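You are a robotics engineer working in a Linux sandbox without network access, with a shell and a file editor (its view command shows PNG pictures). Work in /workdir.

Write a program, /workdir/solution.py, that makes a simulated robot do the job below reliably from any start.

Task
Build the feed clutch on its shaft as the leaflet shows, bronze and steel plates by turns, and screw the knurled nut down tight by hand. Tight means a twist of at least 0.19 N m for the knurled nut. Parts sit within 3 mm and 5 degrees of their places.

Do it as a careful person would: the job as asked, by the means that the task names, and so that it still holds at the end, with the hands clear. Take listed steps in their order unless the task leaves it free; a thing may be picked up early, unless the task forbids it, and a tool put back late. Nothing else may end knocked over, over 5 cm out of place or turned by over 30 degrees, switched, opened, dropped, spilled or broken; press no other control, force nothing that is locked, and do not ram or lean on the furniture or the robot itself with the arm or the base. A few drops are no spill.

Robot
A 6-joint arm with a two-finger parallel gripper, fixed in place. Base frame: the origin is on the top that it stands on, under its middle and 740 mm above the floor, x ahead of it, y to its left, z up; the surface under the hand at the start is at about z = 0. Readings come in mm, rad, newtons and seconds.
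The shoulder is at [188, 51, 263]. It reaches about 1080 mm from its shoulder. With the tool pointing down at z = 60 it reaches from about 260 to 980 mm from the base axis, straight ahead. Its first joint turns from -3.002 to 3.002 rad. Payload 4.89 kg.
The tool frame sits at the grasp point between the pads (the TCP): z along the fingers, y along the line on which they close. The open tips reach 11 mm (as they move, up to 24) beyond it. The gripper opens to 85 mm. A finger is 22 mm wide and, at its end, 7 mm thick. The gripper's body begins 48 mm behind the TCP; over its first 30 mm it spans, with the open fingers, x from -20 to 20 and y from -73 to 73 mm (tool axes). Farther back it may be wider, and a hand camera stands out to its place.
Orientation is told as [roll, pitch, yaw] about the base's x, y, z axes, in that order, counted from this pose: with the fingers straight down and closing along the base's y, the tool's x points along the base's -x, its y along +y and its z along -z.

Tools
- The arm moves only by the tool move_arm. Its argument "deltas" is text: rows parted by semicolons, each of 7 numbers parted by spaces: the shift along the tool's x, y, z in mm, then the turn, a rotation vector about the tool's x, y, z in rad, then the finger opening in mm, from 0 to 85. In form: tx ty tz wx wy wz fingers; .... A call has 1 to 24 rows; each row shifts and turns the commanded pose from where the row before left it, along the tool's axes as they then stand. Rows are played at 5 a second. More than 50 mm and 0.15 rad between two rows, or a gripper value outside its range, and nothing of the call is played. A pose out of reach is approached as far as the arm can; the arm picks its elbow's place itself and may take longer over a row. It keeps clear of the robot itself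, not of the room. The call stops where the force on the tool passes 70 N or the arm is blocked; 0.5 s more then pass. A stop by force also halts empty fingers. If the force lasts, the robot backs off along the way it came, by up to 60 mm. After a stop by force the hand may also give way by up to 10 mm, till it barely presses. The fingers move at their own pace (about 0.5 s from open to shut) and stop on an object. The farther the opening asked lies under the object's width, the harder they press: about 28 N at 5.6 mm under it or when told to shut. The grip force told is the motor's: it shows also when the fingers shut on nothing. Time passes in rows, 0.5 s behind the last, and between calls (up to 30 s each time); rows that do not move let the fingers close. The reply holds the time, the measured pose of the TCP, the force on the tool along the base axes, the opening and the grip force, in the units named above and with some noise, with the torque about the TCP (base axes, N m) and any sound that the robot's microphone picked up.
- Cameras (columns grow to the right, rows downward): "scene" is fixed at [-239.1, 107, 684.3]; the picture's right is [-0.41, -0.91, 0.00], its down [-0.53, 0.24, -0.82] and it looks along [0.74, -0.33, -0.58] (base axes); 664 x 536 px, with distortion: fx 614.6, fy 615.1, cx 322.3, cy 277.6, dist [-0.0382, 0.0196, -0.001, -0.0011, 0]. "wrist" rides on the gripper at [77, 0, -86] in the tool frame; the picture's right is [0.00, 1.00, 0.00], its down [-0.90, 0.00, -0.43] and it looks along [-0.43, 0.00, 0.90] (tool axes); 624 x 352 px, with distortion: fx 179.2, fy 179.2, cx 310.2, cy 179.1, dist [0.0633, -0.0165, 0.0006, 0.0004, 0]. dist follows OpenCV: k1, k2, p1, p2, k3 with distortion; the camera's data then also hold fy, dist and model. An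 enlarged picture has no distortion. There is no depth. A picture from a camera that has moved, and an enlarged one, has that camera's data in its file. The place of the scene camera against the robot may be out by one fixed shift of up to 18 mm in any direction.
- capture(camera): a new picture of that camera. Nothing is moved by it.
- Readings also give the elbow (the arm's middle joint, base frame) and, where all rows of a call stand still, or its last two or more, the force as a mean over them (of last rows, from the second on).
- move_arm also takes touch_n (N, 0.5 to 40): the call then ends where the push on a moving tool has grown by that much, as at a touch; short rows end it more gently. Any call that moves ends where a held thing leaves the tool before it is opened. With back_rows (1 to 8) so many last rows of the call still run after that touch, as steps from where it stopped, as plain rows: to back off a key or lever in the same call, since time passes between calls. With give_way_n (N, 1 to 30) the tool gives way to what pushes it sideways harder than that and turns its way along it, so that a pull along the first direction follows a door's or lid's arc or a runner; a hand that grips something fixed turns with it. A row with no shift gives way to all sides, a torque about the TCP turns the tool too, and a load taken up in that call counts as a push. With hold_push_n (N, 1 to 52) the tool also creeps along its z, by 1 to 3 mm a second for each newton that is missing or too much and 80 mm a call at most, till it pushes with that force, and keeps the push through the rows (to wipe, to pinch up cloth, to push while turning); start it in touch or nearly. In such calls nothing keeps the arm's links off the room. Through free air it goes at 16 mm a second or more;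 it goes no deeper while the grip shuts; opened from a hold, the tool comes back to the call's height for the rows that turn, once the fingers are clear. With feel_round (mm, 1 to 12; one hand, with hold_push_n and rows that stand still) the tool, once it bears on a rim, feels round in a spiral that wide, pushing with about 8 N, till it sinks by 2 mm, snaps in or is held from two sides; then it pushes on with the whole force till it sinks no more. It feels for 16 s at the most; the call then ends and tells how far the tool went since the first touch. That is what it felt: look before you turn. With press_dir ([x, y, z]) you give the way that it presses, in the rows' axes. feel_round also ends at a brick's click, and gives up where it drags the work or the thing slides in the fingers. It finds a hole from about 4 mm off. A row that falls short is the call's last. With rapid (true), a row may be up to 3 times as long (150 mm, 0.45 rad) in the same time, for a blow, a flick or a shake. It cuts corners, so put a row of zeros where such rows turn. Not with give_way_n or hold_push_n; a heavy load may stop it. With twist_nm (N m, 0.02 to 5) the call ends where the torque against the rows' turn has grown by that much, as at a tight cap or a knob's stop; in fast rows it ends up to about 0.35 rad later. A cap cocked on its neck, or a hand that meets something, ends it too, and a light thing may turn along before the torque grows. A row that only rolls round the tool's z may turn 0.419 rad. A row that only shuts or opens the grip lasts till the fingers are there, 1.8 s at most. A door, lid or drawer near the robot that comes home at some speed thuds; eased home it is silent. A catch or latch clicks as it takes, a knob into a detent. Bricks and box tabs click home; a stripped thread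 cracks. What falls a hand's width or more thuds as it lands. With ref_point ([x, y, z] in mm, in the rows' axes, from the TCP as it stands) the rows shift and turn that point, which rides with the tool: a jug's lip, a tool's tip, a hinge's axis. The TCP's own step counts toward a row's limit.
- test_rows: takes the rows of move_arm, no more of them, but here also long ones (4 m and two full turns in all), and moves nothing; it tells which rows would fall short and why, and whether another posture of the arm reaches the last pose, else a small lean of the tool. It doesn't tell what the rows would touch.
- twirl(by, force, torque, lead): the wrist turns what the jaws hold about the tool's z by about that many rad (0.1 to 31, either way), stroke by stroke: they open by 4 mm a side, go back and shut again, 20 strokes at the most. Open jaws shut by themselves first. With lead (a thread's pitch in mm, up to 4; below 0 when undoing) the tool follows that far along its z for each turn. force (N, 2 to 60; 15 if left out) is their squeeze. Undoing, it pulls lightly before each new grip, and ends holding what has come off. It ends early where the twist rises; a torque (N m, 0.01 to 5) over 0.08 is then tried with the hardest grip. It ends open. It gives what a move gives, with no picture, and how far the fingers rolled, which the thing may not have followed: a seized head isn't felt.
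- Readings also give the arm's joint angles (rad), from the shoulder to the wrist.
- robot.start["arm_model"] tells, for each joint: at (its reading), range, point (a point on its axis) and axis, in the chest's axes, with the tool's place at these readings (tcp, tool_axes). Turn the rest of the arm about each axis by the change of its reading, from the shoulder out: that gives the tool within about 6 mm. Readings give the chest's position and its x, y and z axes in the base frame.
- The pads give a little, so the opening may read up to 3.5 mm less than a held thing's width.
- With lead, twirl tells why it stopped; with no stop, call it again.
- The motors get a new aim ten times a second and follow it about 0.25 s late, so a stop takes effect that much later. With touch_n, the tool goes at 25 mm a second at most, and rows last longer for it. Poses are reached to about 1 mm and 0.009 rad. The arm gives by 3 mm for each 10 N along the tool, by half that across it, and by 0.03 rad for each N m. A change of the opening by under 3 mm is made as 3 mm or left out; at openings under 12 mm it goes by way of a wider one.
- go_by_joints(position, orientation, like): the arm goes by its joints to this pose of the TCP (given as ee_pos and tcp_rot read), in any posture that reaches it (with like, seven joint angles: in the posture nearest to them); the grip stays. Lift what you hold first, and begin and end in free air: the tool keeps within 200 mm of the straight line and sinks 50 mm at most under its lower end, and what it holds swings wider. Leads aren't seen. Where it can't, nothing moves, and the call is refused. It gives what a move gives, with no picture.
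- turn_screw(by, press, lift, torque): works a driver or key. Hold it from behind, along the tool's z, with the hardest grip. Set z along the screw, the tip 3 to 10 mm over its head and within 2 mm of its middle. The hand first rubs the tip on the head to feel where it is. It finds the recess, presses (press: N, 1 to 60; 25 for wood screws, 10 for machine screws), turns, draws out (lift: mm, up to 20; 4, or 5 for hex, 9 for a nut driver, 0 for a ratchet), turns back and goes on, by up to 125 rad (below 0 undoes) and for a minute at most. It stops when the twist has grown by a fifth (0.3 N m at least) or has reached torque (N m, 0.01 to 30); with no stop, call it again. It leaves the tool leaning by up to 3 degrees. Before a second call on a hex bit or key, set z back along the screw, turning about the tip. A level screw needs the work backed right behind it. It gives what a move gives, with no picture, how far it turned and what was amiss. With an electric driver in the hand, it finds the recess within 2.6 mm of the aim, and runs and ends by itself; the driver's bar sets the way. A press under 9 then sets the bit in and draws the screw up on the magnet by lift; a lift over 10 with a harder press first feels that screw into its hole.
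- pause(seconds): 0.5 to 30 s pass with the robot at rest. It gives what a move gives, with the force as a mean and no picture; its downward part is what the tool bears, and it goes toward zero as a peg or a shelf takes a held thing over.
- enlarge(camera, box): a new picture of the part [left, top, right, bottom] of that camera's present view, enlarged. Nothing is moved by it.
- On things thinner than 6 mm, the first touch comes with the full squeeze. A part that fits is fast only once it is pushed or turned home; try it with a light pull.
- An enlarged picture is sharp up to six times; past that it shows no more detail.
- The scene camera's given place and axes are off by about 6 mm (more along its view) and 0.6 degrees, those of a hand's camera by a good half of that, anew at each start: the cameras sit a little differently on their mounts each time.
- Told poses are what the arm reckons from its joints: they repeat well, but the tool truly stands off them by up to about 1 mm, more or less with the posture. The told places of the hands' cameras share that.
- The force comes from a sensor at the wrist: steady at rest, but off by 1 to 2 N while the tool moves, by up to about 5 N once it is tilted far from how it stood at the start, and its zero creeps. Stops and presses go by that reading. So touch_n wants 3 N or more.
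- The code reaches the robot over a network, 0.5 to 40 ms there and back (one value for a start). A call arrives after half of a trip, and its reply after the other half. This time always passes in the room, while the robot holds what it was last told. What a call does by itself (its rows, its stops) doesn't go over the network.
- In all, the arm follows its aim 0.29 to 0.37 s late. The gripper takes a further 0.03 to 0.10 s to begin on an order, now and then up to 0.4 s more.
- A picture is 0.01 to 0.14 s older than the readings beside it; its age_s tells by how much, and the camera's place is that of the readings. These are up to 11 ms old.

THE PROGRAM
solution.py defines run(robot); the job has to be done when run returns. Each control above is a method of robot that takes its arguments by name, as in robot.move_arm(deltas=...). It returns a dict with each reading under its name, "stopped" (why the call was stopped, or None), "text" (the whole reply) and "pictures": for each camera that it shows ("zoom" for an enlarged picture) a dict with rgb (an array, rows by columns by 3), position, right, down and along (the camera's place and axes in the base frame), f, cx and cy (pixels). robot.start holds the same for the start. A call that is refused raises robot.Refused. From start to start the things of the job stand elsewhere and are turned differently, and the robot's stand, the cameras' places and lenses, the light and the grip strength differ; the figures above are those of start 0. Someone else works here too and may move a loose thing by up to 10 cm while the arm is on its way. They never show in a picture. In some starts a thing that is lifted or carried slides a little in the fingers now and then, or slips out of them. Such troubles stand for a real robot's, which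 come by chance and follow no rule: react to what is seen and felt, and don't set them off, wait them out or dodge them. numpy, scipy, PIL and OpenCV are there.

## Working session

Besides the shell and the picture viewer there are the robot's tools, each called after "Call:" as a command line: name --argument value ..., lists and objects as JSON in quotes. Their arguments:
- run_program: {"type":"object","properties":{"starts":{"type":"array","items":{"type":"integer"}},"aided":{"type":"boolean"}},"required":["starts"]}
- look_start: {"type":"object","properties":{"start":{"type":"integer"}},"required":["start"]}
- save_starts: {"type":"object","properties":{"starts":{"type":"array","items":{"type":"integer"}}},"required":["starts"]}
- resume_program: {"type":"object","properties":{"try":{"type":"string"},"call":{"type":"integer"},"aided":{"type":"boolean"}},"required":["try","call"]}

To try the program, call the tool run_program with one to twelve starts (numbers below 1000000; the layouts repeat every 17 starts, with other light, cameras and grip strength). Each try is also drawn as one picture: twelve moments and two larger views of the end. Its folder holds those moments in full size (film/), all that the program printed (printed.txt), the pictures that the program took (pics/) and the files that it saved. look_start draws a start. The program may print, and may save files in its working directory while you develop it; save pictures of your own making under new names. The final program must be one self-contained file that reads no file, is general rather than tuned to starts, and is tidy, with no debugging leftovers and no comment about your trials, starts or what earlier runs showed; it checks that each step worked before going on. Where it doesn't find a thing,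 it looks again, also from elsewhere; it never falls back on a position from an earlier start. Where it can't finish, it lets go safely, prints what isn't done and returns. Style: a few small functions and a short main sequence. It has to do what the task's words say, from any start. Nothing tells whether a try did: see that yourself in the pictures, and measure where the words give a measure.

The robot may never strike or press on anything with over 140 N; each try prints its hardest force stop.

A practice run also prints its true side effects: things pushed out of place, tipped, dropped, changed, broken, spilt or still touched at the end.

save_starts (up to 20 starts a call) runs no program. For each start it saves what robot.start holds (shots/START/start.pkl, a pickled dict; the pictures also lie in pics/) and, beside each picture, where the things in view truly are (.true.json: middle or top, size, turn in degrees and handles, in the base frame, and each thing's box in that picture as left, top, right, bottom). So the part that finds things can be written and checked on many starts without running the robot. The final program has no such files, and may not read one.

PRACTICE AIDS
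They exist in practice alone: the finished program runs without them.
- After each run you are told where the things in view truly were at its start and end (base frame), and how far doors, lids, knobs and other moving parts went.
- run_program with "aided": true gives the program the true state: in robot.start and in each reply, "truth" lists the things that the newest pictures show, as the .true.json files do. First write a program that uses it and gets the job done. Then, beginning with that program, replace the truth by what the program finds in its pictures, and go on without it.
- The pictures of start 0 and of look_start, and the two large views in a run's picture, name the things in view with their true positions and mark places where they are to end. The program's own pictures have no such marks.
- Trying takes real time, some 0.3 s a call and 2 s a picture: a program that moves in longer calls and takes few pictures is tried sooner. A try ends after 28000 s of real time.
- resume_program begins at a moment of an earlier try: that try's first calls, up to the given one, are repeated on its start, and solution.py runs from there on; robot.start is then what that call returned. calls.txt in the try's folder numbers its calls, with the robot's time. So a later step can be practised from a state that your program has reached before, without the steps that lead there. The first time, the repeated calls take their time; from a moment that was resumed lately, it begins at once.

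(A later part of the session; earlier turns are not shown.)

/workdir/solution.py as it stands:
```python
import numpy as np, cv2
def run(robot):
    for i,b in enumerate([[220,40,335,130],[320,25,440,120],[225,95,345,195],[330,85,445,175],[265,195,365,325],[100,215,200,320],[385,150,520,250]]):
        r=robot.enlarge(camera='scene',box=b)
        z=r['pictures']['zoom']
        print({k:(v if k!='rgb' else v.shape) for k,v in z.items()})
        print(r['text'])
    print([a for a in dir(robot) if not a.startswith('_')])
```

View /workdir/my/a.png

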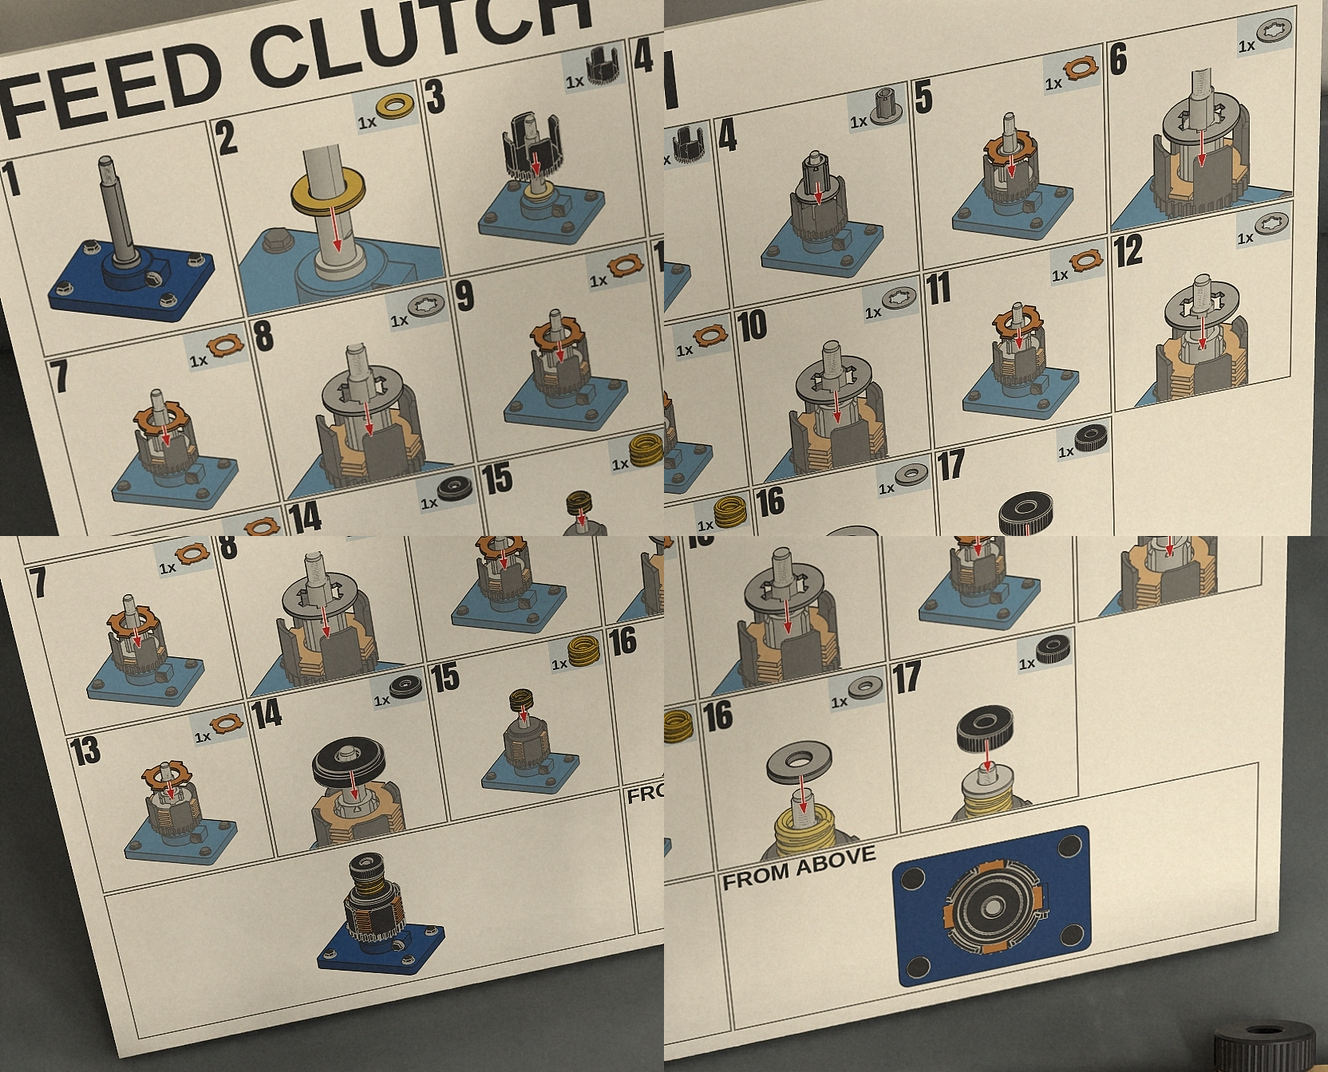

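View /workdir/my/b.png

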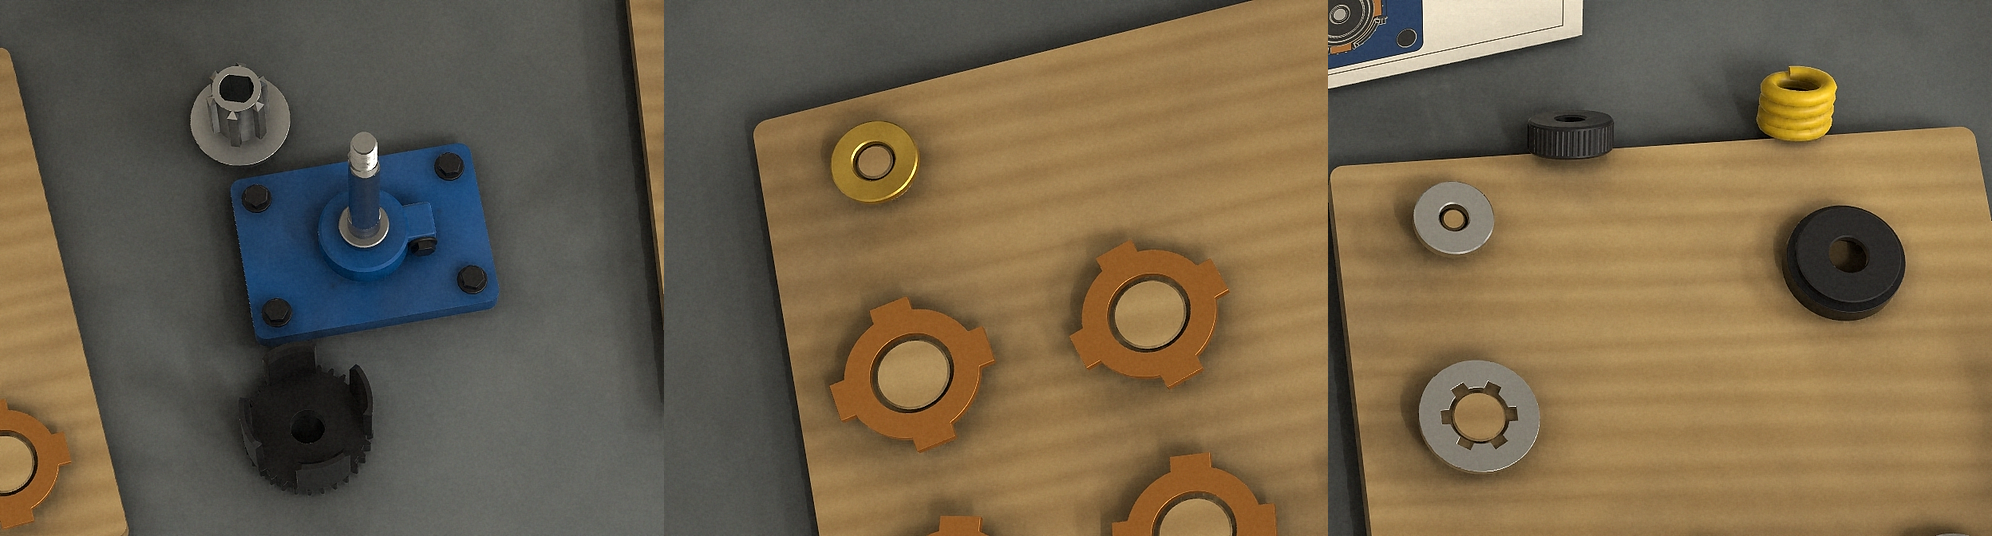

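View /workdir/runs/002_start12/film.png

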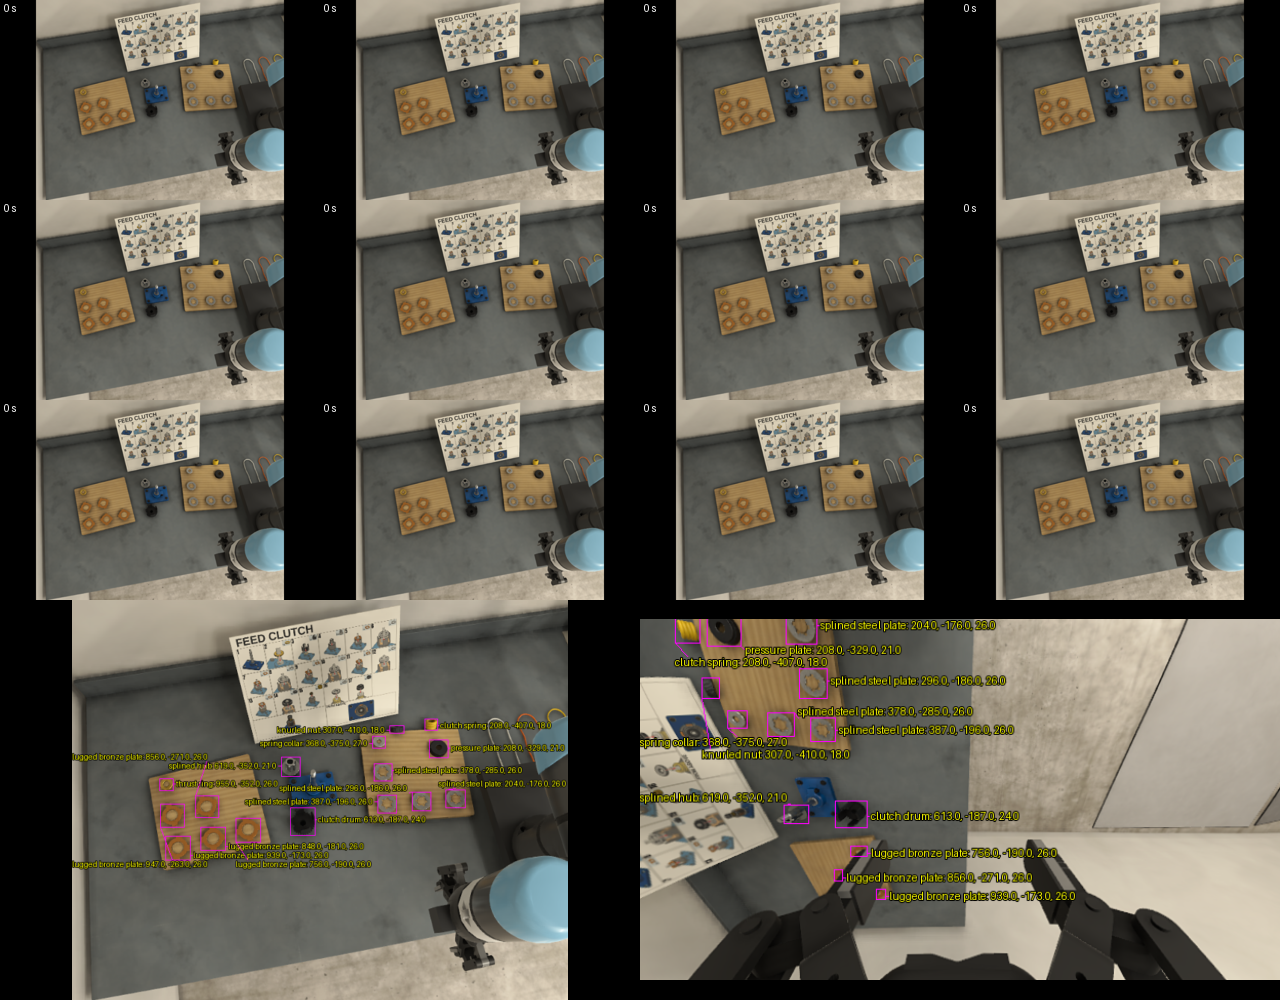

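```bash
cd /workdir; cat > lib.py <<'E'
import numpy as np, cv2, time, pickle
from scipy.spatial.transform import Rotation as Rot
R0=np.diag([-1.,1,-1])
def rot_of(r): return Rot.from_euler('xyz',r['tcp_rot']).as_matrix()@R0
def Rz(a): return Rot.from_euler('z',a).as_matrix()
def down(yaw,pitch=0): return Rz(yaw)@Rot.from_euler('y',pitch).as_matrix()@R0
def project(pic,P):
    d=np.atleast_2d(P)-pic['position']
    x=d@pic['right']/(d@pic['along']); y=d@pic['down']/(d@pic['along'])
    if 'dist' in pic:
        k1,k2,p1,p2,k3=pic['dist']; r2=x*x+y*y; s=1+k1*r2+k2*r2*r2
        x,y=x*s+2*p1*x*y+p2*(r2+2*x*x),y*s+p1*(r2+2*y*y)+2*p2*x*y
    return np.stack([pic['cx']+pic['f']*x,pic['cy']+pic.get('fy',pic['f'])*y],1)
class Arm:
    def __init__(s,robot):
        s.r=robot; s.last=robot.start; s.gap=85
    @property
    def p(s): return np.array(s.last['ee_pos'],float)
    @property
    def R(s): return rot_of(s.last)
    def go(s,p,R=None,gap=None,step=48,**kw):
        if R is None: R=s.R
        if gap is not None: s.gap=gap
        p0,Ra=s.p,s.R
        w=Rot.from_matrix(Ra.T@R).as_rotvec(); d=np.array(p)-p0
        n=max(1,int(np.ceil(max(np.linalg.norm(d)/step,np.linalg.norm(w)/0.145))))
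        rows=[]
        for i in range(n):
            Ri=Ra@Rot.from_rotvec(w*i/n).as_matrix()
            rows.append(list(Ri.T@d/n)+list(w/n)+[s.gap])
        for i in range(0,n,24):
            s.rows(rows[i:i+24],**kw)
        return s.last
    def rows(s,rows,**kw):
        t=time.time()
        s.last=s.r.move_arm(deltas='; '.join(' '.join('%.4f'%v for v in r) for r in rows),**kw)
        s.dt=time.time()-t
        return s.last
E
cat lib.py > solution.py; cat >> solution.py <<'E'
def run(robot):
    a=Arm(robot)
    print(robot.start['truth'][:2] if isinstance(robot.start['truth'],list) else robot.start['truth'])
    T={t['name']:t for t in (robot.start['truth'] if isinstance(robot.start['truth'],list) else robot.start['truth']['things'])}
    W=robot.start['pictures']['wrist']
    shots=[]
    def look(name,P,h,yaw=0,back=0,half=55):
        R=down(yaw)
        cam=np.array(P,float)+[0,0,h]+Rz(yaw)@[-back,0,0]
        tgt=cam-R@[77,0,-86]
        r=a.go(tgt,R)
        print(name,'dt',round(a.dt,2),np.round(a.p-tgt,2),r['tcp_rot'],r['t'],list(r['pictures']),r['stopped'])
        t=time.time()
        c=robot.capture(camera='wrist'); t1=time.time()
        u=project(c['pictures']['wrist'],P)[0]
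        z=robot.enlarge(camera='wrist',box=[int(u[0]-half),int(u[1]-half*.564),int(u[0]+half),int(u[1]+half*.564)])
        print(round(t1-t,2),round(time.time()-t1,2),z['text'],list(z),c['ee_pos'])
        shots.append((name,c,z))
    look('shaft',[560,-285,100],200)
    look('shaft',[560,-285,60],240,back=150,half=70)
    look('hub',[619,-352,40],220)
    look('drum',[613,-187,30],230)
    look('bronze',[756,-190,28],200)
    look('steel',[387,-196,28],240)
    print(a.last['text'])
    pickle.dump(shots,open('shots.pkl','wb'))
E
```

```text
(no output)
```

Call:
run_program --starts '[12]' --aided true

```text
start 12: the program crashed; ended at 3 s after 3 calls; force stops 0; side effects: none; picture: runs/003_start12/film.png
truly, at the start (base frame, mm): thrust ring middle [955.0, -352.0, 26.0], turned -175.0 degrees; clutch drum middle [613.0, -187.0, 24.0], turned -38.0 degrees; splined hub middle [619.0, -352.0, 21.0], turned -108.0 degrees; lugged bronze plate middle [939.0, -173.0, 26.0], turned 169.0 degrees; splined steel plate middle [387.0, -196.0, 26.0], turned -169.0 degrees; lugged bronze plate middle [848.0, -181.0, 26.0], turned 177.0 degrees; splined steel plate middle [296.0, -186.0, 26.0], turned -135.0 degrees; lugged bronze plate middle [756.0, -190.0, 26.0], turned -175.0 degrees; splined steel plate middle [204.0, -176.0, 26.0], turned -101.0 degrees; lugged bronze plate middle [947.0, -263.0, 26.0], turned -167.0 degrees; splined steel plate middle [378.0, -285.0, 26.0], turned -67.0 degrees; lugged bronze plate middle [856.0, -271.0, 26.0], turned -159.0 degrees; pressure plate middle [208.0, -329.0, 21.0], turned 90.0 degrees; clutch spring middle [208.0, -407.0, 18.0], turned -92.0 degrees; spring collar middle [368.0, -375.0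, 27.0], turned 174.0 degrees; knurled nut middle [307.0, -410.0, 18.0], turned 173.0 degrees
truly, at the end (base frame, mm): thrust ring middle [955.0, -352.0, 26.0], turned -175.0 degrees; clutch drum middle [613.0, -187.0, 24.0], turned -38.0 degrees; splined hub middle [619.0, -352.0, 21.0], turned -108.0 degrees; lugged bronze plate middle [939.0, -173.0, 26.0], turned 169.0 degrees; splined steel plate middle [387.0, -196.0, 26.0], turned -169.0 degrees; lugged bronze plate middle [848.0, -181.0, 26.0], turned 177.0 degrees; splined steel plate middle [296.0, -186.0, 26.0], turned -135.0 degrees; lugged bronze plate middle [756.0, -190.0, 26.0], turned -175.0 degrees; splined steel plate middle [204.0, -176.0, 26.0], turned -101.0 degrees; lugged bronze plate middle [947.0, -263.0, 26.0], turned -167.0 degrees; splined steel plate middle [378.0, -285.0, 26.0], turned -67.0 degrees; lugged bronze plate middle [856.0, -271.0, 26.0], turned -159.0 degrees; pressure plate middle [208.0, -329.0, 21.0], turned 90.0 degrees; clutch spring middle [208.0, -407.0, 18.0], turned -92.0 degrees; spring collar middle [368.0, -375.0, 27.0], turned 174.0 degrees; knurled nut middle [307.0, -410.0, 18.0], turned 173.0 degrees
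[{'name': 'thrust ring', 'centre': [955.0, -352.0, 26.0], 'size': [34.0, 34.0, 4.0], 'yaw': -175.0, 'tilt': 0, 'foot_top_z': [24.0, 28.0]}, {'name': 'clutch drum', 'centre': [613.0, -187.0, 24.0], 'size': [62.0, 62.0, 47.0], 'yaw': -38.0, 'tilt': 0, 'foot_top_z': [0.0, 47.0]}]
shaft dt 1.5 [-0.7 -0.1 -0.7] [0.002, 0.002, 0.0] 3.0 [] None
Traceback (most recent call last):
  File "solution.py", line 57, in run
    look('shaft',[560,-285,100],200)
    ~~~~^^^^^^^^^^^^^^^^^^^^^^^^^^^^
  File "solution.py", line 55, in look
    print(round(t1-t,2),round(time.time()-t1,2),z['text'],list(z),c['ee_pos'])
                                                                  ~^^^^^^^^^^
KeyError: 'ee_pos'
```

```bash
cd /workdir; sed -i "s/list(z),c\['ee_pos'\])/list(z),c['text'])/" solution.py; sed -i "s/^    print(robot.start\['truth'\].*//" solution.py
```

```text
(no output)
```

Call:
run_program --starts '[12]' --aided true

```text
start 12: the program ran to its end; ended at 12 s after 18 calls; force stops 0; side effects: none; picture: runs/004_start12/film.png
truly, at the start (base frame, mm): thrust ring middle [955.0, -352.0, 26.0], turned -175.0 degrees; clutch drum middle [613.0, -187.0, 24.0], turned -38.0 degrees; splined hub middle [619.0, -352.0, 21.0], turned -108.0 degrees; lugged bronze plate middle [939.0, -173.0, 26.0], turned 169.0 degrees; splined steel plate middle [387.0, -196.0, 26.0], turned -169.0 degrees; lugged bronze plate middle [848.0, -181.0, 26.0], turned 177.0 degrees; splined steel plate middle [296.0, -186.0, 26.0], turned -135.0 degrees; lugged bronze plate middle [756.0, -190.0, 26.0], turned -175.0 degrees; splined steel plate middle [204.0, -176.0, 26.0], turned -101.0 degrees; lugged bronze plate middle [947.0, -263.0, 26.0], turned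 -167.0 degrees; splined steel plate middle [378.0, -285.0, 26.0], turned -67.0 degrees; lugged bronze plate middle [856.0, -271.0, 26.0], turned -159.0 degrees; pressure plate middle [208.0, -329.0, 21.0], turned 90.0 degrees; clutch spring middle [208.0, -407.0, 18.0], turned -92.0 degrees; spring collar middle [368.0, -375.0, 27.0], turned 174.0 degrees; knurled nut middle [307.0, -410.0, 18.0], turned 173.0 degrees
truly, at the end (base frame, mm): thrust ring middle [955.0, -352.0, 26.0], turned -175.0 degrees; clutch drum middle [613.0, -187.0, 24.0], turned -38.0 degrees; splined hub middle [619.0, -352.0, 21.0], turned -108.0 degrees; lugged bronze plate middle [939.0, -173.0, 26.0], turned 169.0 degrees; splined steel plate middle [387.0, -196.0, 26.0], turned -169.0 degrees; lugged bronze plate middle [848.0, -181.0, 26.0], turned 177.0 degrees; splined steel plate middle [296.0, -186.0, 26.0], turned -135.0 degrees; lugged bronze plate middle [756.0, -190.0, 26.0], turned -175.0 degrees; splined steel plate middle [204.0, -176.0, 26.0], turned -101.0 degrees; lugged bronze plate middle [947.0, -263.0, 26.0], turned -167.0 degrees; splined steel plate middle [378.0, -285.0, 26.0], turned -67.0 degrees; lugged bronze plate middle [856.0, -271.0, 26.0], turned -159.0 degrees; clutch spring middle [208.0, -407.0, 18.0], turned -92.0 degrees; spring collar middle [368.0, -375.0, 27.0], turned 174.0 degrees; knurled nut middle [307.0, -410.0, 18.0], turned 173.0 degrees; parts board middle [287.0, -270.0, 14.0], turned 174.0 degrees
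shaft dt 1.64 [-0.7 -0.1 -0.7] [0.002, 0.002, 0.0] 3.0 [] None
1.01 0.52 5.74 times; it has an f, cx and cy of its own ['stopped', 'text', '5.74 times; it has an f, cx and cy of its own', 'truth', 'pictures'] taken
shaft dt 0.85 [ 0.5 -0.1 -0.4] [0.0, -0.005, 0.0] 4.5 [] None
0.68 0.51 4.46 times; it has an f, cx and cy of its own ['stopped', 'text', '4.46 times; it has an f, cx and cy of its own', 'truth', 'pictures'] taken
hub dt 1.05 [-0.2  0.3 -0.5] [0.002, 0.006, 0.0] 6.1 [] None
1.01 0.43 5.73 times; it has an f, cx and cy of its own ['stopped', 'text', '5.73 times; it has an f, cx and cy of its own', 'truth', 'pictures'] taken
drum dt 1.08 [-0.1 -1.3 -0.5] [-0.002, -0.002, 0.0] 8.5 [] None
0.68 0.51 5.74 times; it has an f, cx and cy of its own ['stopped', 'text', '5.74 times; it has an f, cx and cy of its own', 'truth', 'pictures'] taken
bronze dt 0.88 [0.2 0.2 0.2] [-0.002, 0.002, 0.0] 9.9 [] None
0.7 0.5 5.74 times; it has an f, cx and cy of its own ['stopped', 'text', '5.74 times; it has an f, cx and cy of its own', 'truth', 'pictures'] taken
steel dt 1.13 [-1.   0.  -1.7] [-0.002, -0.007, 0.0] 12.2 [] None
1.08 0.42 5.74 times; it has an f, cx and cy of its own ['stopped', 'text', '5.74 times; it has an f, cx and cy of its own', 'truth', 'pictures'] taken
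t: 12.2
ee_pos: [463.0, -196.0, 180.3]
tcp_rot: [-0.002, -0.007, 0.0]
contact_force: [1.7, 0.2, 0.1]
ft_torque: [-0.02, 0.24, -0.03]
finger_gap: 85.1
finger_force: 0.0
joint angles: [-0.757, 0.087, 0.0, 2.225, 2.318, 1.567, -0.757]
elbow: [90.9, -20.1, 686.2]
joints allow a turn about the tool's z of: [3.665, -2.269]
chest position: [0.1, -0.0, 263.0]
chest axes: [[1.0, 0.0, 0.0], [0.0, 1.0, 0.0], [0.0, 0.0, 1.0]]
```

```bash
cd /workdir; cat > mont.py <<'E'
import sys,glob,cv2,numpy as np
def mont(files,out,cols=3,size=None):
    ims=[cv2.imread(f) if isinstance(f,str) else f for f in files]
    size=size or ims[0].shape[1::-1]
    ims=[cv2.resize(i,size) for i in ims]
    for i,f in zip(ims,files):
        if isinstance(f,str): cv2.putText(i,f.split('/')[-1][:12],(4,16),0,.5,(0,0,255),1)
    while len(ims)%cols: ims.append(ims[0]*0)
    cv2.imwrite(out,np.vstack([np.hstack(ims[i:i+cols]) for i in range(0,len(ims),cols)]))
if __name__=='__main__':
    mont(sys.argv[3:],sys.argv[1],int(sys.argv[2]))
E
python3 mont.py my/a.png 3 runs/004_start12/pics/*zoom.png; ls runs/004_start12; cat runs/004_start12/pics/002_zoom.json
```

```text
calls.txt
film
film.png
pics
printed.txt
shots.pkl
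solution.pycat: runs/004_start12/pics/002_zoom.json: No such file or directory
```

View /workdir/my/a.png

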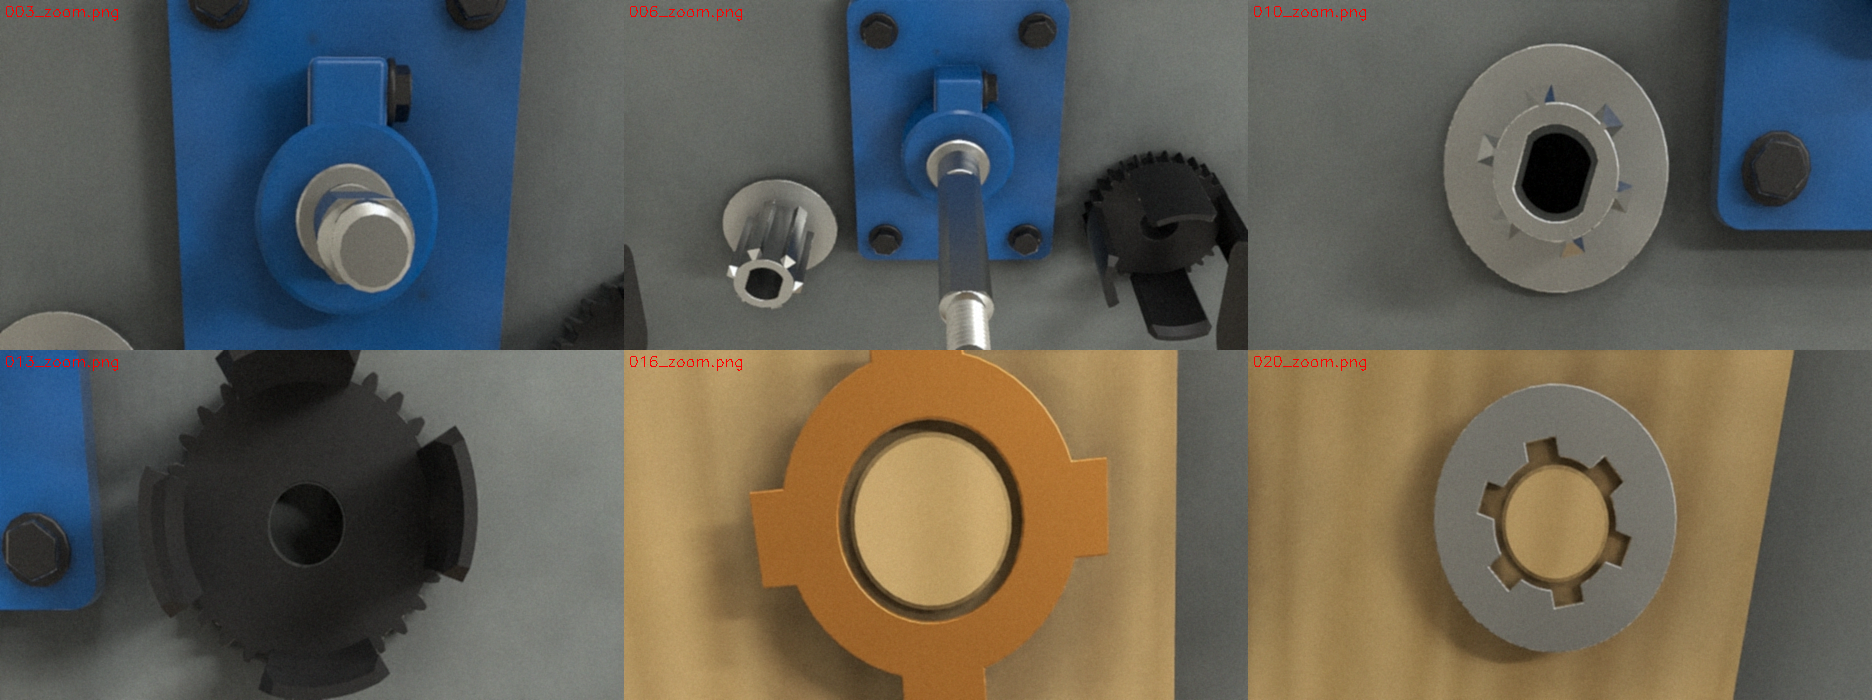

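```bash
cd /workdir; python3 -c "
import json,pickle,numpy as np
for i in range(17):
    s=pickle.load(open(f'shots/{i}/start.pkl','rb'))
    d={}
    for c in ('scene','wrist'):
        for t in json.load(open(f'shots/{i}/pics/000_{c}.true.json'))['things']:
            d[(t['name'],tuple(t['centre']))]=t
    o={}
    for (n,c),t in sorted(d.items()): o.setdefault(n.split()[-1] if 'plate' not in n else n.split()[-2],[]).append(int(np.hypot(c[0]-60,c[1])))
    print(i,s['chest position'],s['arm_model']['point'][0],s['joint angles'][4:],{k:(v[0] if len(v)==1 else (min(v),max(v))) for k,v in o.items()})
"
cat lib.py > solution.py; cat >> solution.py <<'E'
def run(robot):
    a=Arm(robot)
    shots=[]
    def look(name,P,h,yaw=0,back=0,half=55,pitch=0,side=0):
        R=down(yaw,pitch)
        cam=np.array(P,float)+[0,0,h]+Rz(yaw)@[-back,side,0]
        tgt=cam-R@[77,0,-86]
        r=a.go(tgt,R)
        e1=a.p-tgt
        a.last=robot.pause(seconds=0.5)
        print(name,np.round(e1,2),np.round(a.p-tgt,2),r['tcp_rot'],a.last['tcp_rot'],r['t'],r['stopped'])
        W=dict(robot.start['pictures']['wrist']); 
        W['position']=a.p+a.R@[77,0,-86];W['right']=a.R@[0,1,0];W['down']=a.R@[-.9026,0,-.4305];W['along']=a.R@[-.4305,0,.9026]
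        u=project(W,P)[0]
        z=robot.enlarge(camera='wrist',box=[int(u[0]-half),int(u[1]-half*.564),int(u[0]+half),int(u[1]+half*.564)])
        shots.append((name,dict(a.last),z['pictures']['zoom']))
    S=np.array([562,-288,0.])
    for yaw in (0,1.2,1.9,0,-1.5,-2.6):
        look('base',S+[0,0,30],300,yaw,half=80)
        look('base',S+[0,0,70],190,yaw,back=100,half=110)
    a.go([562,-200,300],down(0))
    look('shaftside',S+[0,0,80],80,0,back=230,half=90,pitch=-0.75)
    a.go([500,-150,300],down(0))
    look('shaftside',S+[0,0,80],80,-1.57,back=230,half=90,pitch=-0.75)
    a.go([562,-150,300],down(0))
    for n,P in (('hub',[619,-352,25]),('drum',[613,-187,25]),('bronze',[756,-190,28]),('steel',[387,-196,28]),('collar',[368,-375,28]),('nut',[307,-410,18]),('spring',[208,-407,18]),('press',[208,-329,21])):
        look(n,P,270,0)
        look(n,P,230,-1.57,back=200,half=52,pitch=-.2)
    a.go([562,-150,300],down(0))
    look('ring',[955,-352,28],240,0,back=200)
    a.go([562,-200,300],down(0))
    c=robot.capture(camera='wrist'); shots.append(('wide',dict(a.last),c['pictures']['wrist']))
    c=robot.capture(camera='scene'); shots.append(('scene',dict(a.last),c['pictures']['scene']))
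    # tip reach
    a.go([550,-50,80],down(0))
    for g in (85,70,60,50,35,20,0):
        a.go([550,-50,35],down(0),gap=g); a.rows([[0,0,0,0,0,0,g]]*3)
        r=a.rows([[0,0,1.5,0,0,0,g]]*24,touch_n=4)
        r2=robot.pause(seconds=.5); a.last=r2
        print(g,r['finger_gap'],r['ee_pos'],r['contact_force'],r2['ee_pos'],r2['contact_force'],r['stopped'])
    print(r['text'])
    a.go([550,-50,60],down(0),gap=60)
    for i in range(4):
        a.go([550,-50,60],down(0)); print(a.last['ee_pos'],a.last['tcp_rot'])
    for i in range(4):
        a.rows([[0,0,0,0,0,0,60]]); print('zero',a.last['ee_pos'],a.last['tcp_rot'])
    for i in range(6):
        a.rows([[0.3,0,0,0,0,0,60]]); print('.3',a.last['ee_pos'],a.last['tcp_rot'])
    for tgt in ([207,-143,45],[230,-160,45],[260,-160,45],[940,-330,45],[1041,-286,45]):
        d=a.R.T@(np.array(tgt)-a.p)
        print(tgt,robot.test_rows(deltas='%.1f %.1f %.1f 0 0 0 60'%tuple(d))['text'])
    pickle.dump(shots,open('shots.pkl','wb'))
E
```

```text
0 [-0.0, -0.0, 263.1] [60.0, 0.0, 0.0] [1.66, 1.571, -1.189] {'drum': 974, 'spring': 338, 'nut': 483, 'bronze': (666, 867), 'pressure': 418, 'hub': 688, 'steel': (254, 442), 'collar': 507, 'ring': 895}
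1 [0.2, -0.1, 262.9] [60.0, 0.0, 0.0] [1.766, 1.569, -1.178] {'drum': 780, 'spring': 335, 'nut': 431, 'bronze': (694, 895), 'pressure': 375, 'hub': 1025, 'steel': (205, 406), 'collar': 462, 'ring': 924}
2 [-0.1, 0.1, 263.0] [60.0, 0.0, 0.0] [1.84, 1.571, -0.052] {'drum': 972, 'spring': 364, 'nut': 582, 'bronze': (678, 879), 'pressure': 365, 'hub': 736, 'steel': (255, 456), 'collar': 512, 'ring': 935}
3 [-0.1, 0.0, 263.0] [60.0, 0.0, 0.0] [1.82, 1.571, -0.005] {'drum': 747, 'spring': 382, 'nut': 474, 'bronze': (700, 903), 'pressure': 354, 'hub': 959, 'steel': (276, 477), 'collar': 512, 'ring': 955}
4 [-0.1, 0.0, 263.1] [60.0, 0.0, 0.0] [1.787, 1.569, -1.196] {'drum': 955, 'spring': 234, 'nut': 507, 'bronze': (651, 855), 'pressure': 304, 'hub': 631, 'steel': (204, 409), 'collar': 453, 'ring': 891}
5 [0.0, -0.0, 262.9] [60.0, 0.0, 0.0] [1.782, 1.571, -1.66] {'drum': 674, 'spring': 253, 'nut': 509, 'bronze': (608, 804), 'pressure': 389, 'hub': 654, 'steel': (290, 442), 'collar': 521, 'ring': 865}
6 [-0.0, 0.2, 263.0] [60.0, 0.0, 0.0] [1.857, 1.571, 0.012] {'drum': 942, 'spring': 616, 'nut': 490, 'bronze': (667, 869), 'pressure': 371, 'hub': 970, 'steel': (268, 453), 'collar': 520, 'ring': 924}
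7 [0.1, 0.2, 263.1] [60.0, 0.0, 0.0] [1.78, 1.571, -0.037] {'drum': 577, 'spring': 405, 'nut': 588, 'bronze': (714, 918), 'pressure': 499, 'hub': 812, 'steel': (297, 483), 'collar': 551, 'ring': 968}
8 [0.2, 0.1, 262.9] [60.0, 0.0, 0.0] [1.73, 1.569, -0.271] {'drum': 1021, 'spring': 428, 'nut': 566, 'bronze': (721, 923), 'pressure': 397, 'hub': 659, 'steel': (253, 457), 'collar': 509, 'ring': 955}
9 [0.1, 0.0, 263.0] [60.0, 0.0, 0.0] [1.754, 1.571, -1.183] {'drum': 1010, 'spring': 329, 'nut': 450, 'bronze': (690, 895), 'pressure': 366, 'hub': 925, 'steel': (289, 491), 'collar': 527, 'ring': 941}
10 [0.1, -0.1, 262.9] [60.0, 0.0, 0.0] [1.791, 1.571, -1.161] {'drum': 755, 'spring': 396, 'nut': 495, 'bronze': (645, 850), 'pressure': 414, 'hub': 996, 'steel': (286, 487), 'collar': 542, 'ring': 896}
11 [0.1, 0.2, 262.8] [60.0, 0.0, 0.0] [1.681, 1.571, -0.096] {'drum': 696, 'spring': 246, 'nut': 503, 'bronze': (623, 826), 'pressure': 383, 'hub': 958, 'steel': (257, 443), 'collar': 510, 'ring': 877}
12 [0.1, -0.0, 263.0] [60.0, 0.0, 0.0] [1.576, 1.571, -0.04] {'drum': 583, 'spring': 433, 'nut': 478, 'bronze': (721, 925), 'pressure': 360, 'hub': 660, 'steel': (227, 427), 'collar': 485, 'ring': 961}
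13 [-0.1, 0.0, 263.1] [60.0, 0.0, 0.0] [1.648, 1.571, -1.473] {'drum': 689, 'spring': 473, 'nut': 430, 'bronze': (651, 854), 'pressure': 361, 'hub': 575, 'steel': (234, 424), 'collar': 489, 'ring': 889}
14 [-0.3, 0.1, 263.1] [60.0, 0.0, 0.0] [1.777, 1.571, -1.536] {'drum': 866, 'spring': 498, 'nut': 509, 'bronze': (579, 784), 'pressure': 381, 'hub': 894, 'steel': (275, 423), 'collar': 502, 'ring': 824}
15 [-0.1, -0.2, 263.0] [60.0, 0.0, 0.0] [1.784, 1.571, -0.192] {'drum': 381, 'spring': 228, 'nut': 439, 'bronze': (293, 481), 'board': 374, 'pressure': 376, 'steel': (264, 447), 'collar': 341, 'ring': 547}
16 [0.2, -0.1, 263.1] [60.0, 0.0, 0.0] [1.763, 1.571, -0.756] {'drum': 677, 'spring': 554, 'nut': 531, 'bronze': (704, 904), 'pressure': 417, 'hub': 944, 'steel': (309, 501), 'collar': 565, 'ring': 930}
```

Call:
run_program --starts '[12]'

```text
start 12: the program ran to its end; ended at 187 s after 149 calls; force stops 0; side effects: none; picture: runs/005_start12/film.png
truly, at the start (base frame, mm): thrust ring middle [955.0, -352.0, 26.0], turned -175.0 degrees; clutch drum middle [613.0, -187.0, 24.0], turned -38.0 degrees; splined hub middle [619.0, -352.0, 21.0], turned -108.0 degrees; lugged bronze plate middle [939.0, -173.0, 26.0], turned 169.0 degrees; splined steel plate middle [387.0, -196.0, 26.0], turned -169.0 degrees; lugged bronze plate middle [848.0, -181.0, 26.0], turned 177.0 degrees; splined steel plate middle [296.0, -186.0, 26.0], turned -135.0 degrees; lugged bronze plate middle [756.0, -190.0, 26.0], turned -175.0 degrees; splined steel plate middle [204.0, -176.0, 26.0], turned -101.0 degrees; lugged bronze plate middle [947.0, -263.0, 26.0], turned -167.0 degrees; splined steel plate middle [378.0, -285.0, 26.0], turned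 -67.0 degrees; lugged bronze plate middle [856.0, -271.0, 26.0], turned -159.0 degrees; pressure plate middle [208.0, -329.0, 21.0], turned 90.0 degrees; clutch spring middle [208.0, -407.0, 18.0], turned -92.0 degrees; spring collar middle [368.0, -375.0, 27.0], turned 174.0 degrees; knurled nut middle [307.0, -410.0, 18.0], turned 173.0 degrees
truly, at the end (base frame, mm): thrust ring middle [955.0, -352.0, 26.0], turned -175.0 degrees; clutch drum middle [613.0, -187.0, 24.0], turned -38.0 degrees; splined hub middle [619.0, -352.0, 21.0], turned -108.0 degrees; lugged bronze plate middle [939.0, -173.0, 26.0], turned 169.0 degrees; splined steel plate middle [387.0, -196.0, 26.0], turned -169.0 degrees; lugged bronze plate middle [848.0, -181.0, 26.0], turned 177.0 degrees; splined steel plate middle [296.0, -186.0, 26.0], turned -135.0 degrees; lugged bronze plate middle [756.0, -190.0, 26.0], turned -175.0 degrees; splined steel plate middle [204.0, -176.0, 26.0], turned -101.0 degrees; lugged bronze plate middle [947.0, -263.0, 26.0], turned -167.0 degrees; splined steel plate middle [378.0, -285.0, 26.0], turned -67.0 degrees; lugged bronze plate middle [856.0, -271.0, 26.0], turned -159.0 degrees; pressure plate middle [208.0, -329.0, 21.0], turned 90.0 degrees; clutch spring middle [208.0, -407.0, 18.0], turned -92.0 degrees; spring collar middle [368.0, -375.0, 27.0], turned 174.0 degrees; knurled nut middle [307.0, -410.0, 18.0], turned 173.0 degrees
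tool changed by as much as was asked; the commanded pose now lies on the row's line, as far along as the tool got
0 0.0 [550.1, -49.9, 23.9] [1.0, -0.4, 1.5] [550.1, -49.9, 23.9] [1.3, -0.4, 1.3] stopped in row 10: the force on the tool changed by as much as was asked; the commanded pose now lies on the row's line, as far along as the tool got
t: 172.4
ee_pos: [550.1, -49.9, 23.9]
tcp_rot: [0.0, 0.0, -0.002]
contact_force: [1.0, -0.4, 1.5]
ft_torque: [0.02, 0.12, -0.02]
finger_gap: 0.0
finger_force: 27.5
joint angles: [-0.377, 0.545, 0.0, 2.194, 2.738, 1.571, -0.375]
elbow: [266.8, -74.9, 626.9]
joints allow a turn about the tool's z of: [3.316, -2.618]
chest position: [0.1, -0.0, 263.0]
chest axes: [[1.0, 0.0, 0.0], [0.0, 1.0, 0.0], [0.0, 0.0, 1.0]]
stopped in row 10: the force on the tool changed by as much as was asked; the commanded pose now lies on the row's line, as far along as the tool got
[549.9, -49.8, 59.9] [0.0, 0.0, -0.002]
[549.9, -49.8, 59.9] [0.0, 0.0, -0.002]
[550.7, -50.9, 60.6] [0.0, 0.0, -0.002]
[549.7, -49.4, 59.6] [0.0, 0.0, -0.002]
zero [549.7, -49.5, 59.6] [0.0, 0.0, -0.002]
zero [549.7, -49.5, 59.6] [0.0, 0.0, -0.002]
zero [549.7, -49.5, 59.6] [0.0, 0.0, -0.002]
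zero [549.7, -49.5, 59.6] [0.0, 0.0, -0.002]
.3 [549.7, -49.5, 59.6] [0.0, 0.0, -0.002]
.3 [548.9, -49.6, 59.6] [0.0, 0.0, -0.002]
.3 [548.9, -49.6, 59.6] [0.0, 0.0, -0.002]
.3 [548.9, -49.6, 59.6] [0.0, 0.0, -0.002]
.3 [548.8, -49.6, 59.6] [0.0, 0.0, -0.002]
.3 [547.7, -49.2, 59.6] [0.0, 0.0, -0.002]
[207, -143, 45] would fall short: row 1 (row 1: the arm would meet the robot's body; short by 112.0 mm and 0.0 rad; another posture of the arm reaches the last pose)
[230, -160, 45] would fall short: row 1 (row 1: the arm would meet the robot's body; short by 80.0 mm and 0.0 rad; another posture of the arm reaches the last pose)
[260, -160, 45] would fall short: row 1 (row 1: the arm would meet the robot's body; short by 41.0 mm and 0.0 rad; no clear posture reaches the last pose from here; it does with the tool turned by [-0.262, 0.0, 0.0] rad about the base axes)
[940, -330, 45] would fall short: row 1 (row 1: joint 3 at its end (1 is at the shoulder); short by 13.0 mm and 0.0 rad; no clear posture reaches the last pose from here; it does with the tool turned by [0.0, -0.524, 0.0] rad about the base axes)
[1041, -286, 45] would fall short: row 1 (row 1: joint 3 at its end (1 is at the shoulder); short by 96.0 mm and 0.0 rad; no clear posture reaches the last pose from here)
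```

```bash
cd /workdir; cut -c1-150 runs/005_start12/printed.txt | head -40; python3 mont.py my/a.png 3 $(ls runs/005_start12/pics/*zoom.png | head -15);  python3 mont.py my/b.png 3 $(ls runs/005_start12/pics/*zoom.png | tail -n +16)
```

```text
base [-0.2  1.2  0.1] [-0.2  1.2  0. ] [0.0, 0.0, 0.0] [0.0, 0.0, 0.0] 3.7 None
base [ 0.5 -0.8 -0.3] [ 0.5 -0.8 -0.2] [0.0, 0.0, 0.0] [0.0, 0.0, 0.0] 6.9 None
base [0.1  0.53 0.7 ] [-0.    0.33  0.5 ] [-0.002, 0.002, 1.203] [-0.004, 0.0, 1.199] 10.3 None
base [-0.77 -0.56 -0.3 ] [-0.87 -0.46 -0.3 ] [0.003, -0.002, 1.199] [0.007, -0.002, 1.201] 12.8 None
base [ 0.29  1.03 -0.1 ] [ 0.49  0.83 -0.1 ] [0.004, 0.005, 1.904] [0.004, 0.004, 1.9] 15.4 None
base [-0.04 -0.44 -0.3 ] [-0.04 -0.24 -0.2 ] [-0.007, -0.002, 1.901] [-0.009, 0.0, 1.901] 17.8 None
base [0.4 0.3 0.3] [0.4 0.2 0.2] [-0.005, 0.002, -0.004] [-0.005, 0.0, -0.002] 22.3 None
base [-0.7  0.1  0.4] [-0.5  0.1  0.3] [0.004, -0.003, -0.002] [0.003, 0.0, -0.002] 24.5 None
base [ 0.55  0.31 -0.5 ] [ 0.35  0.41 -0.3 ] [0.0, 0.004, -1.497] [0.0, 0.002, -1.494] 28.4 None
base [-0.07 -0.14 -0.1 ] [ 0.03 -0.24 -0.2 ] [-0.002, 0.002, -1.504] [-0.002, 0.003, -1.504] 30.6 None
base [-0.02 -0.11  0.4 ] [ 0.18 -0.01  0.3 ] [0.0, 0.0, -2.601] [0.0, 0.0, -2.599] 33.9 None
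base [-0.11 -0.46 -0.3 ] [-0.11 -0.46 -0.3 ] [0.0, 0.0, -2.599] [0.0, 0.0, -2.599] 37.0 None
shaftside [-0.26  1.1   0.14] [-0.26  1.2   0.24] [0.003, -0.752, -0.005] [0.003, -0.754, -0.007] 44.3 None
shaftside [-0.41  0.76  0.74] [-0.41  0.76  0.74] [-0.005, -0.752, -1.562] [-0.005, -0.752, -1.562] 52.0 None
hub [ 0.1 -1.   0.2] [ 0.  -0.9  0.1] [0.004, 0.0, -0.002] [0.002, -0.001, 0.0] 58.0 None
hub [ 0.49  0.45 -0.51] [ 0.39  0.35 -0.71] [-0.002, -0.204, -1.567] [0.0, -0.204, -1.567] 61.9 None
drum [ 0.  -0.2  0.6] [ 0.1 -0.6  0.7] [0.0, 0.002, 0.0] [0.002, 0.002, -0.002] 65.7 None
drum [-0.51 -0.05 -0.51] [-0.31  0.15 -0.61] [0.001, -0.203, -1.571] [0.0, -0.203, -1.569] 69.6 None
bronze [-0.4 -0.8 -0.2] [-0.5 -0.6  0. ] [0.0, 0.0, 0.0] [-0.002, -0.002, -0.002] 73.4 None
bronze [ 0.69 -0.35  0.49] [ 0.69 -0.55  0.29] [-0.002, -0.195, -1.574] [-0.004, -0.196, -1.571] 77.3 None
steel [ 0.   0.  -0.8] [ 0.3  0.1 -0.8] [0.002, -0.007, 0.002] [0.0, -0.003, -0.002] 81.1 None
steel [-0.81 -0.85 -0.31] [-0.71 -0.95 -0.31] [0.003, -0.199, -1.567] [0.002, -0.199, -1.566] 85.0 None
collar [-0.5 -0.1  1. ] [-0.4 -0.1  1.1] [0.0, 0.0, -0.006] [-0.002, -0.002, -0.007] 88.8 None
collar [-1.61 -0.15  0.39] [-1.51 -0.25  0.49] [0.0, -0.199, -1.567] [0.0, -0.197, -1.566] 92.7 None
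nut [ 0.5 -0.1 -0.2] [ 0.6  0.1 -0.1] [-0.004, 0.009, -0.002] [-0.004, 0.009, -0.004] 96.5 None
nut [-0.91 -0.65  0.19] [-0.81 -0.65  0.09] [0.005, -0.199, -1.568] [0.004, -0.197, -1.564] 100.4 None
spring [ 0.3  0.8 -0.3] [ 0.4  0.9 -0.2] [-0.003, -0.002, 0.001] [-0.005, -0.002, 0.0] 104.2 None
spring [-0.01  0.35  0.29] [0.09 0.15 0.39] [-0.005, -0.199, -1.569] [-0.007, -0.197, -1.567] 108.1 None
press [-0.2 -0.2  0.4] [-0.2 -0.2  0.3] [0.002, 0.0, -0.003] [0.002, -0.002, -0.005] 112.0 None
press [-0.21  0.15 -0.11] [-0.11  0.05 -0.01] [0.002, -0.204, -1.574] [0.0, -0.204, -1.573] 115.8 None
ring [-0.9  0.  -0.2] [-0.9  0.3 -0.2] [0.002, 0.0, -0.002] [0.002, 0.0, -0.004] 122.1 None
85 85.1 [550.6, -49.7, 11.1] [0.8, 0.1, 1.0] [550.6, -49.6, 11.1] [1.0, 0.0, 0.9] stopped in row 20: the force on the tool changed by as much as was a
70 69.9 [549.7, -50.3, 16.4] [1.2, -0.1, 0.4] [549.7, -50.3, 16.5] [1.0, -0.2, 0.3] stopped in row 15: the force on the tool changed by as much as was
60 59.9 [550.2, -50.5, 18.9] [1.4, 0.0, 0.3] [550.2, -50.5, 18.9] [1.4, -0.1, 0.3] stopped in row 13: the force on the tool changed by as much as was 
50 50.0 [549.8, -49.6, 20.9] [0.9, 0.6, 0.6] [549.7, -49.6, 20.9] [1.0, 0.4, 0.4] stopped in row 12: the force on the tool changed by as much as was a
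35 35.1 [550.2, -49.5, 23.1] [0.8, 0.6, 0.6] [550.2, -49.5, 23.1] [1.1, 0.4, 0.5] stopped in row 10: the force on the tool changed by as much as was a
20 20.0 [549.8, -50.6, 24.2] [1.1, 0.5, 0.9] [549.8, -50.6, 24.2] [1.1, 0.1, 0.5] stopped in row 10: the force on the tool changed by as much as was a
0 0.0 [550.1, -49.9, 23.9] [1.0, -0.4, 1.5] [550.1, -49.9, 23.9] [1.3, -0.4, 1.3] stopped in row 10: the force on the tool changed by as much as was a
t: 172.4
ee_pos: [550.1, -49.9, 23.9]
```

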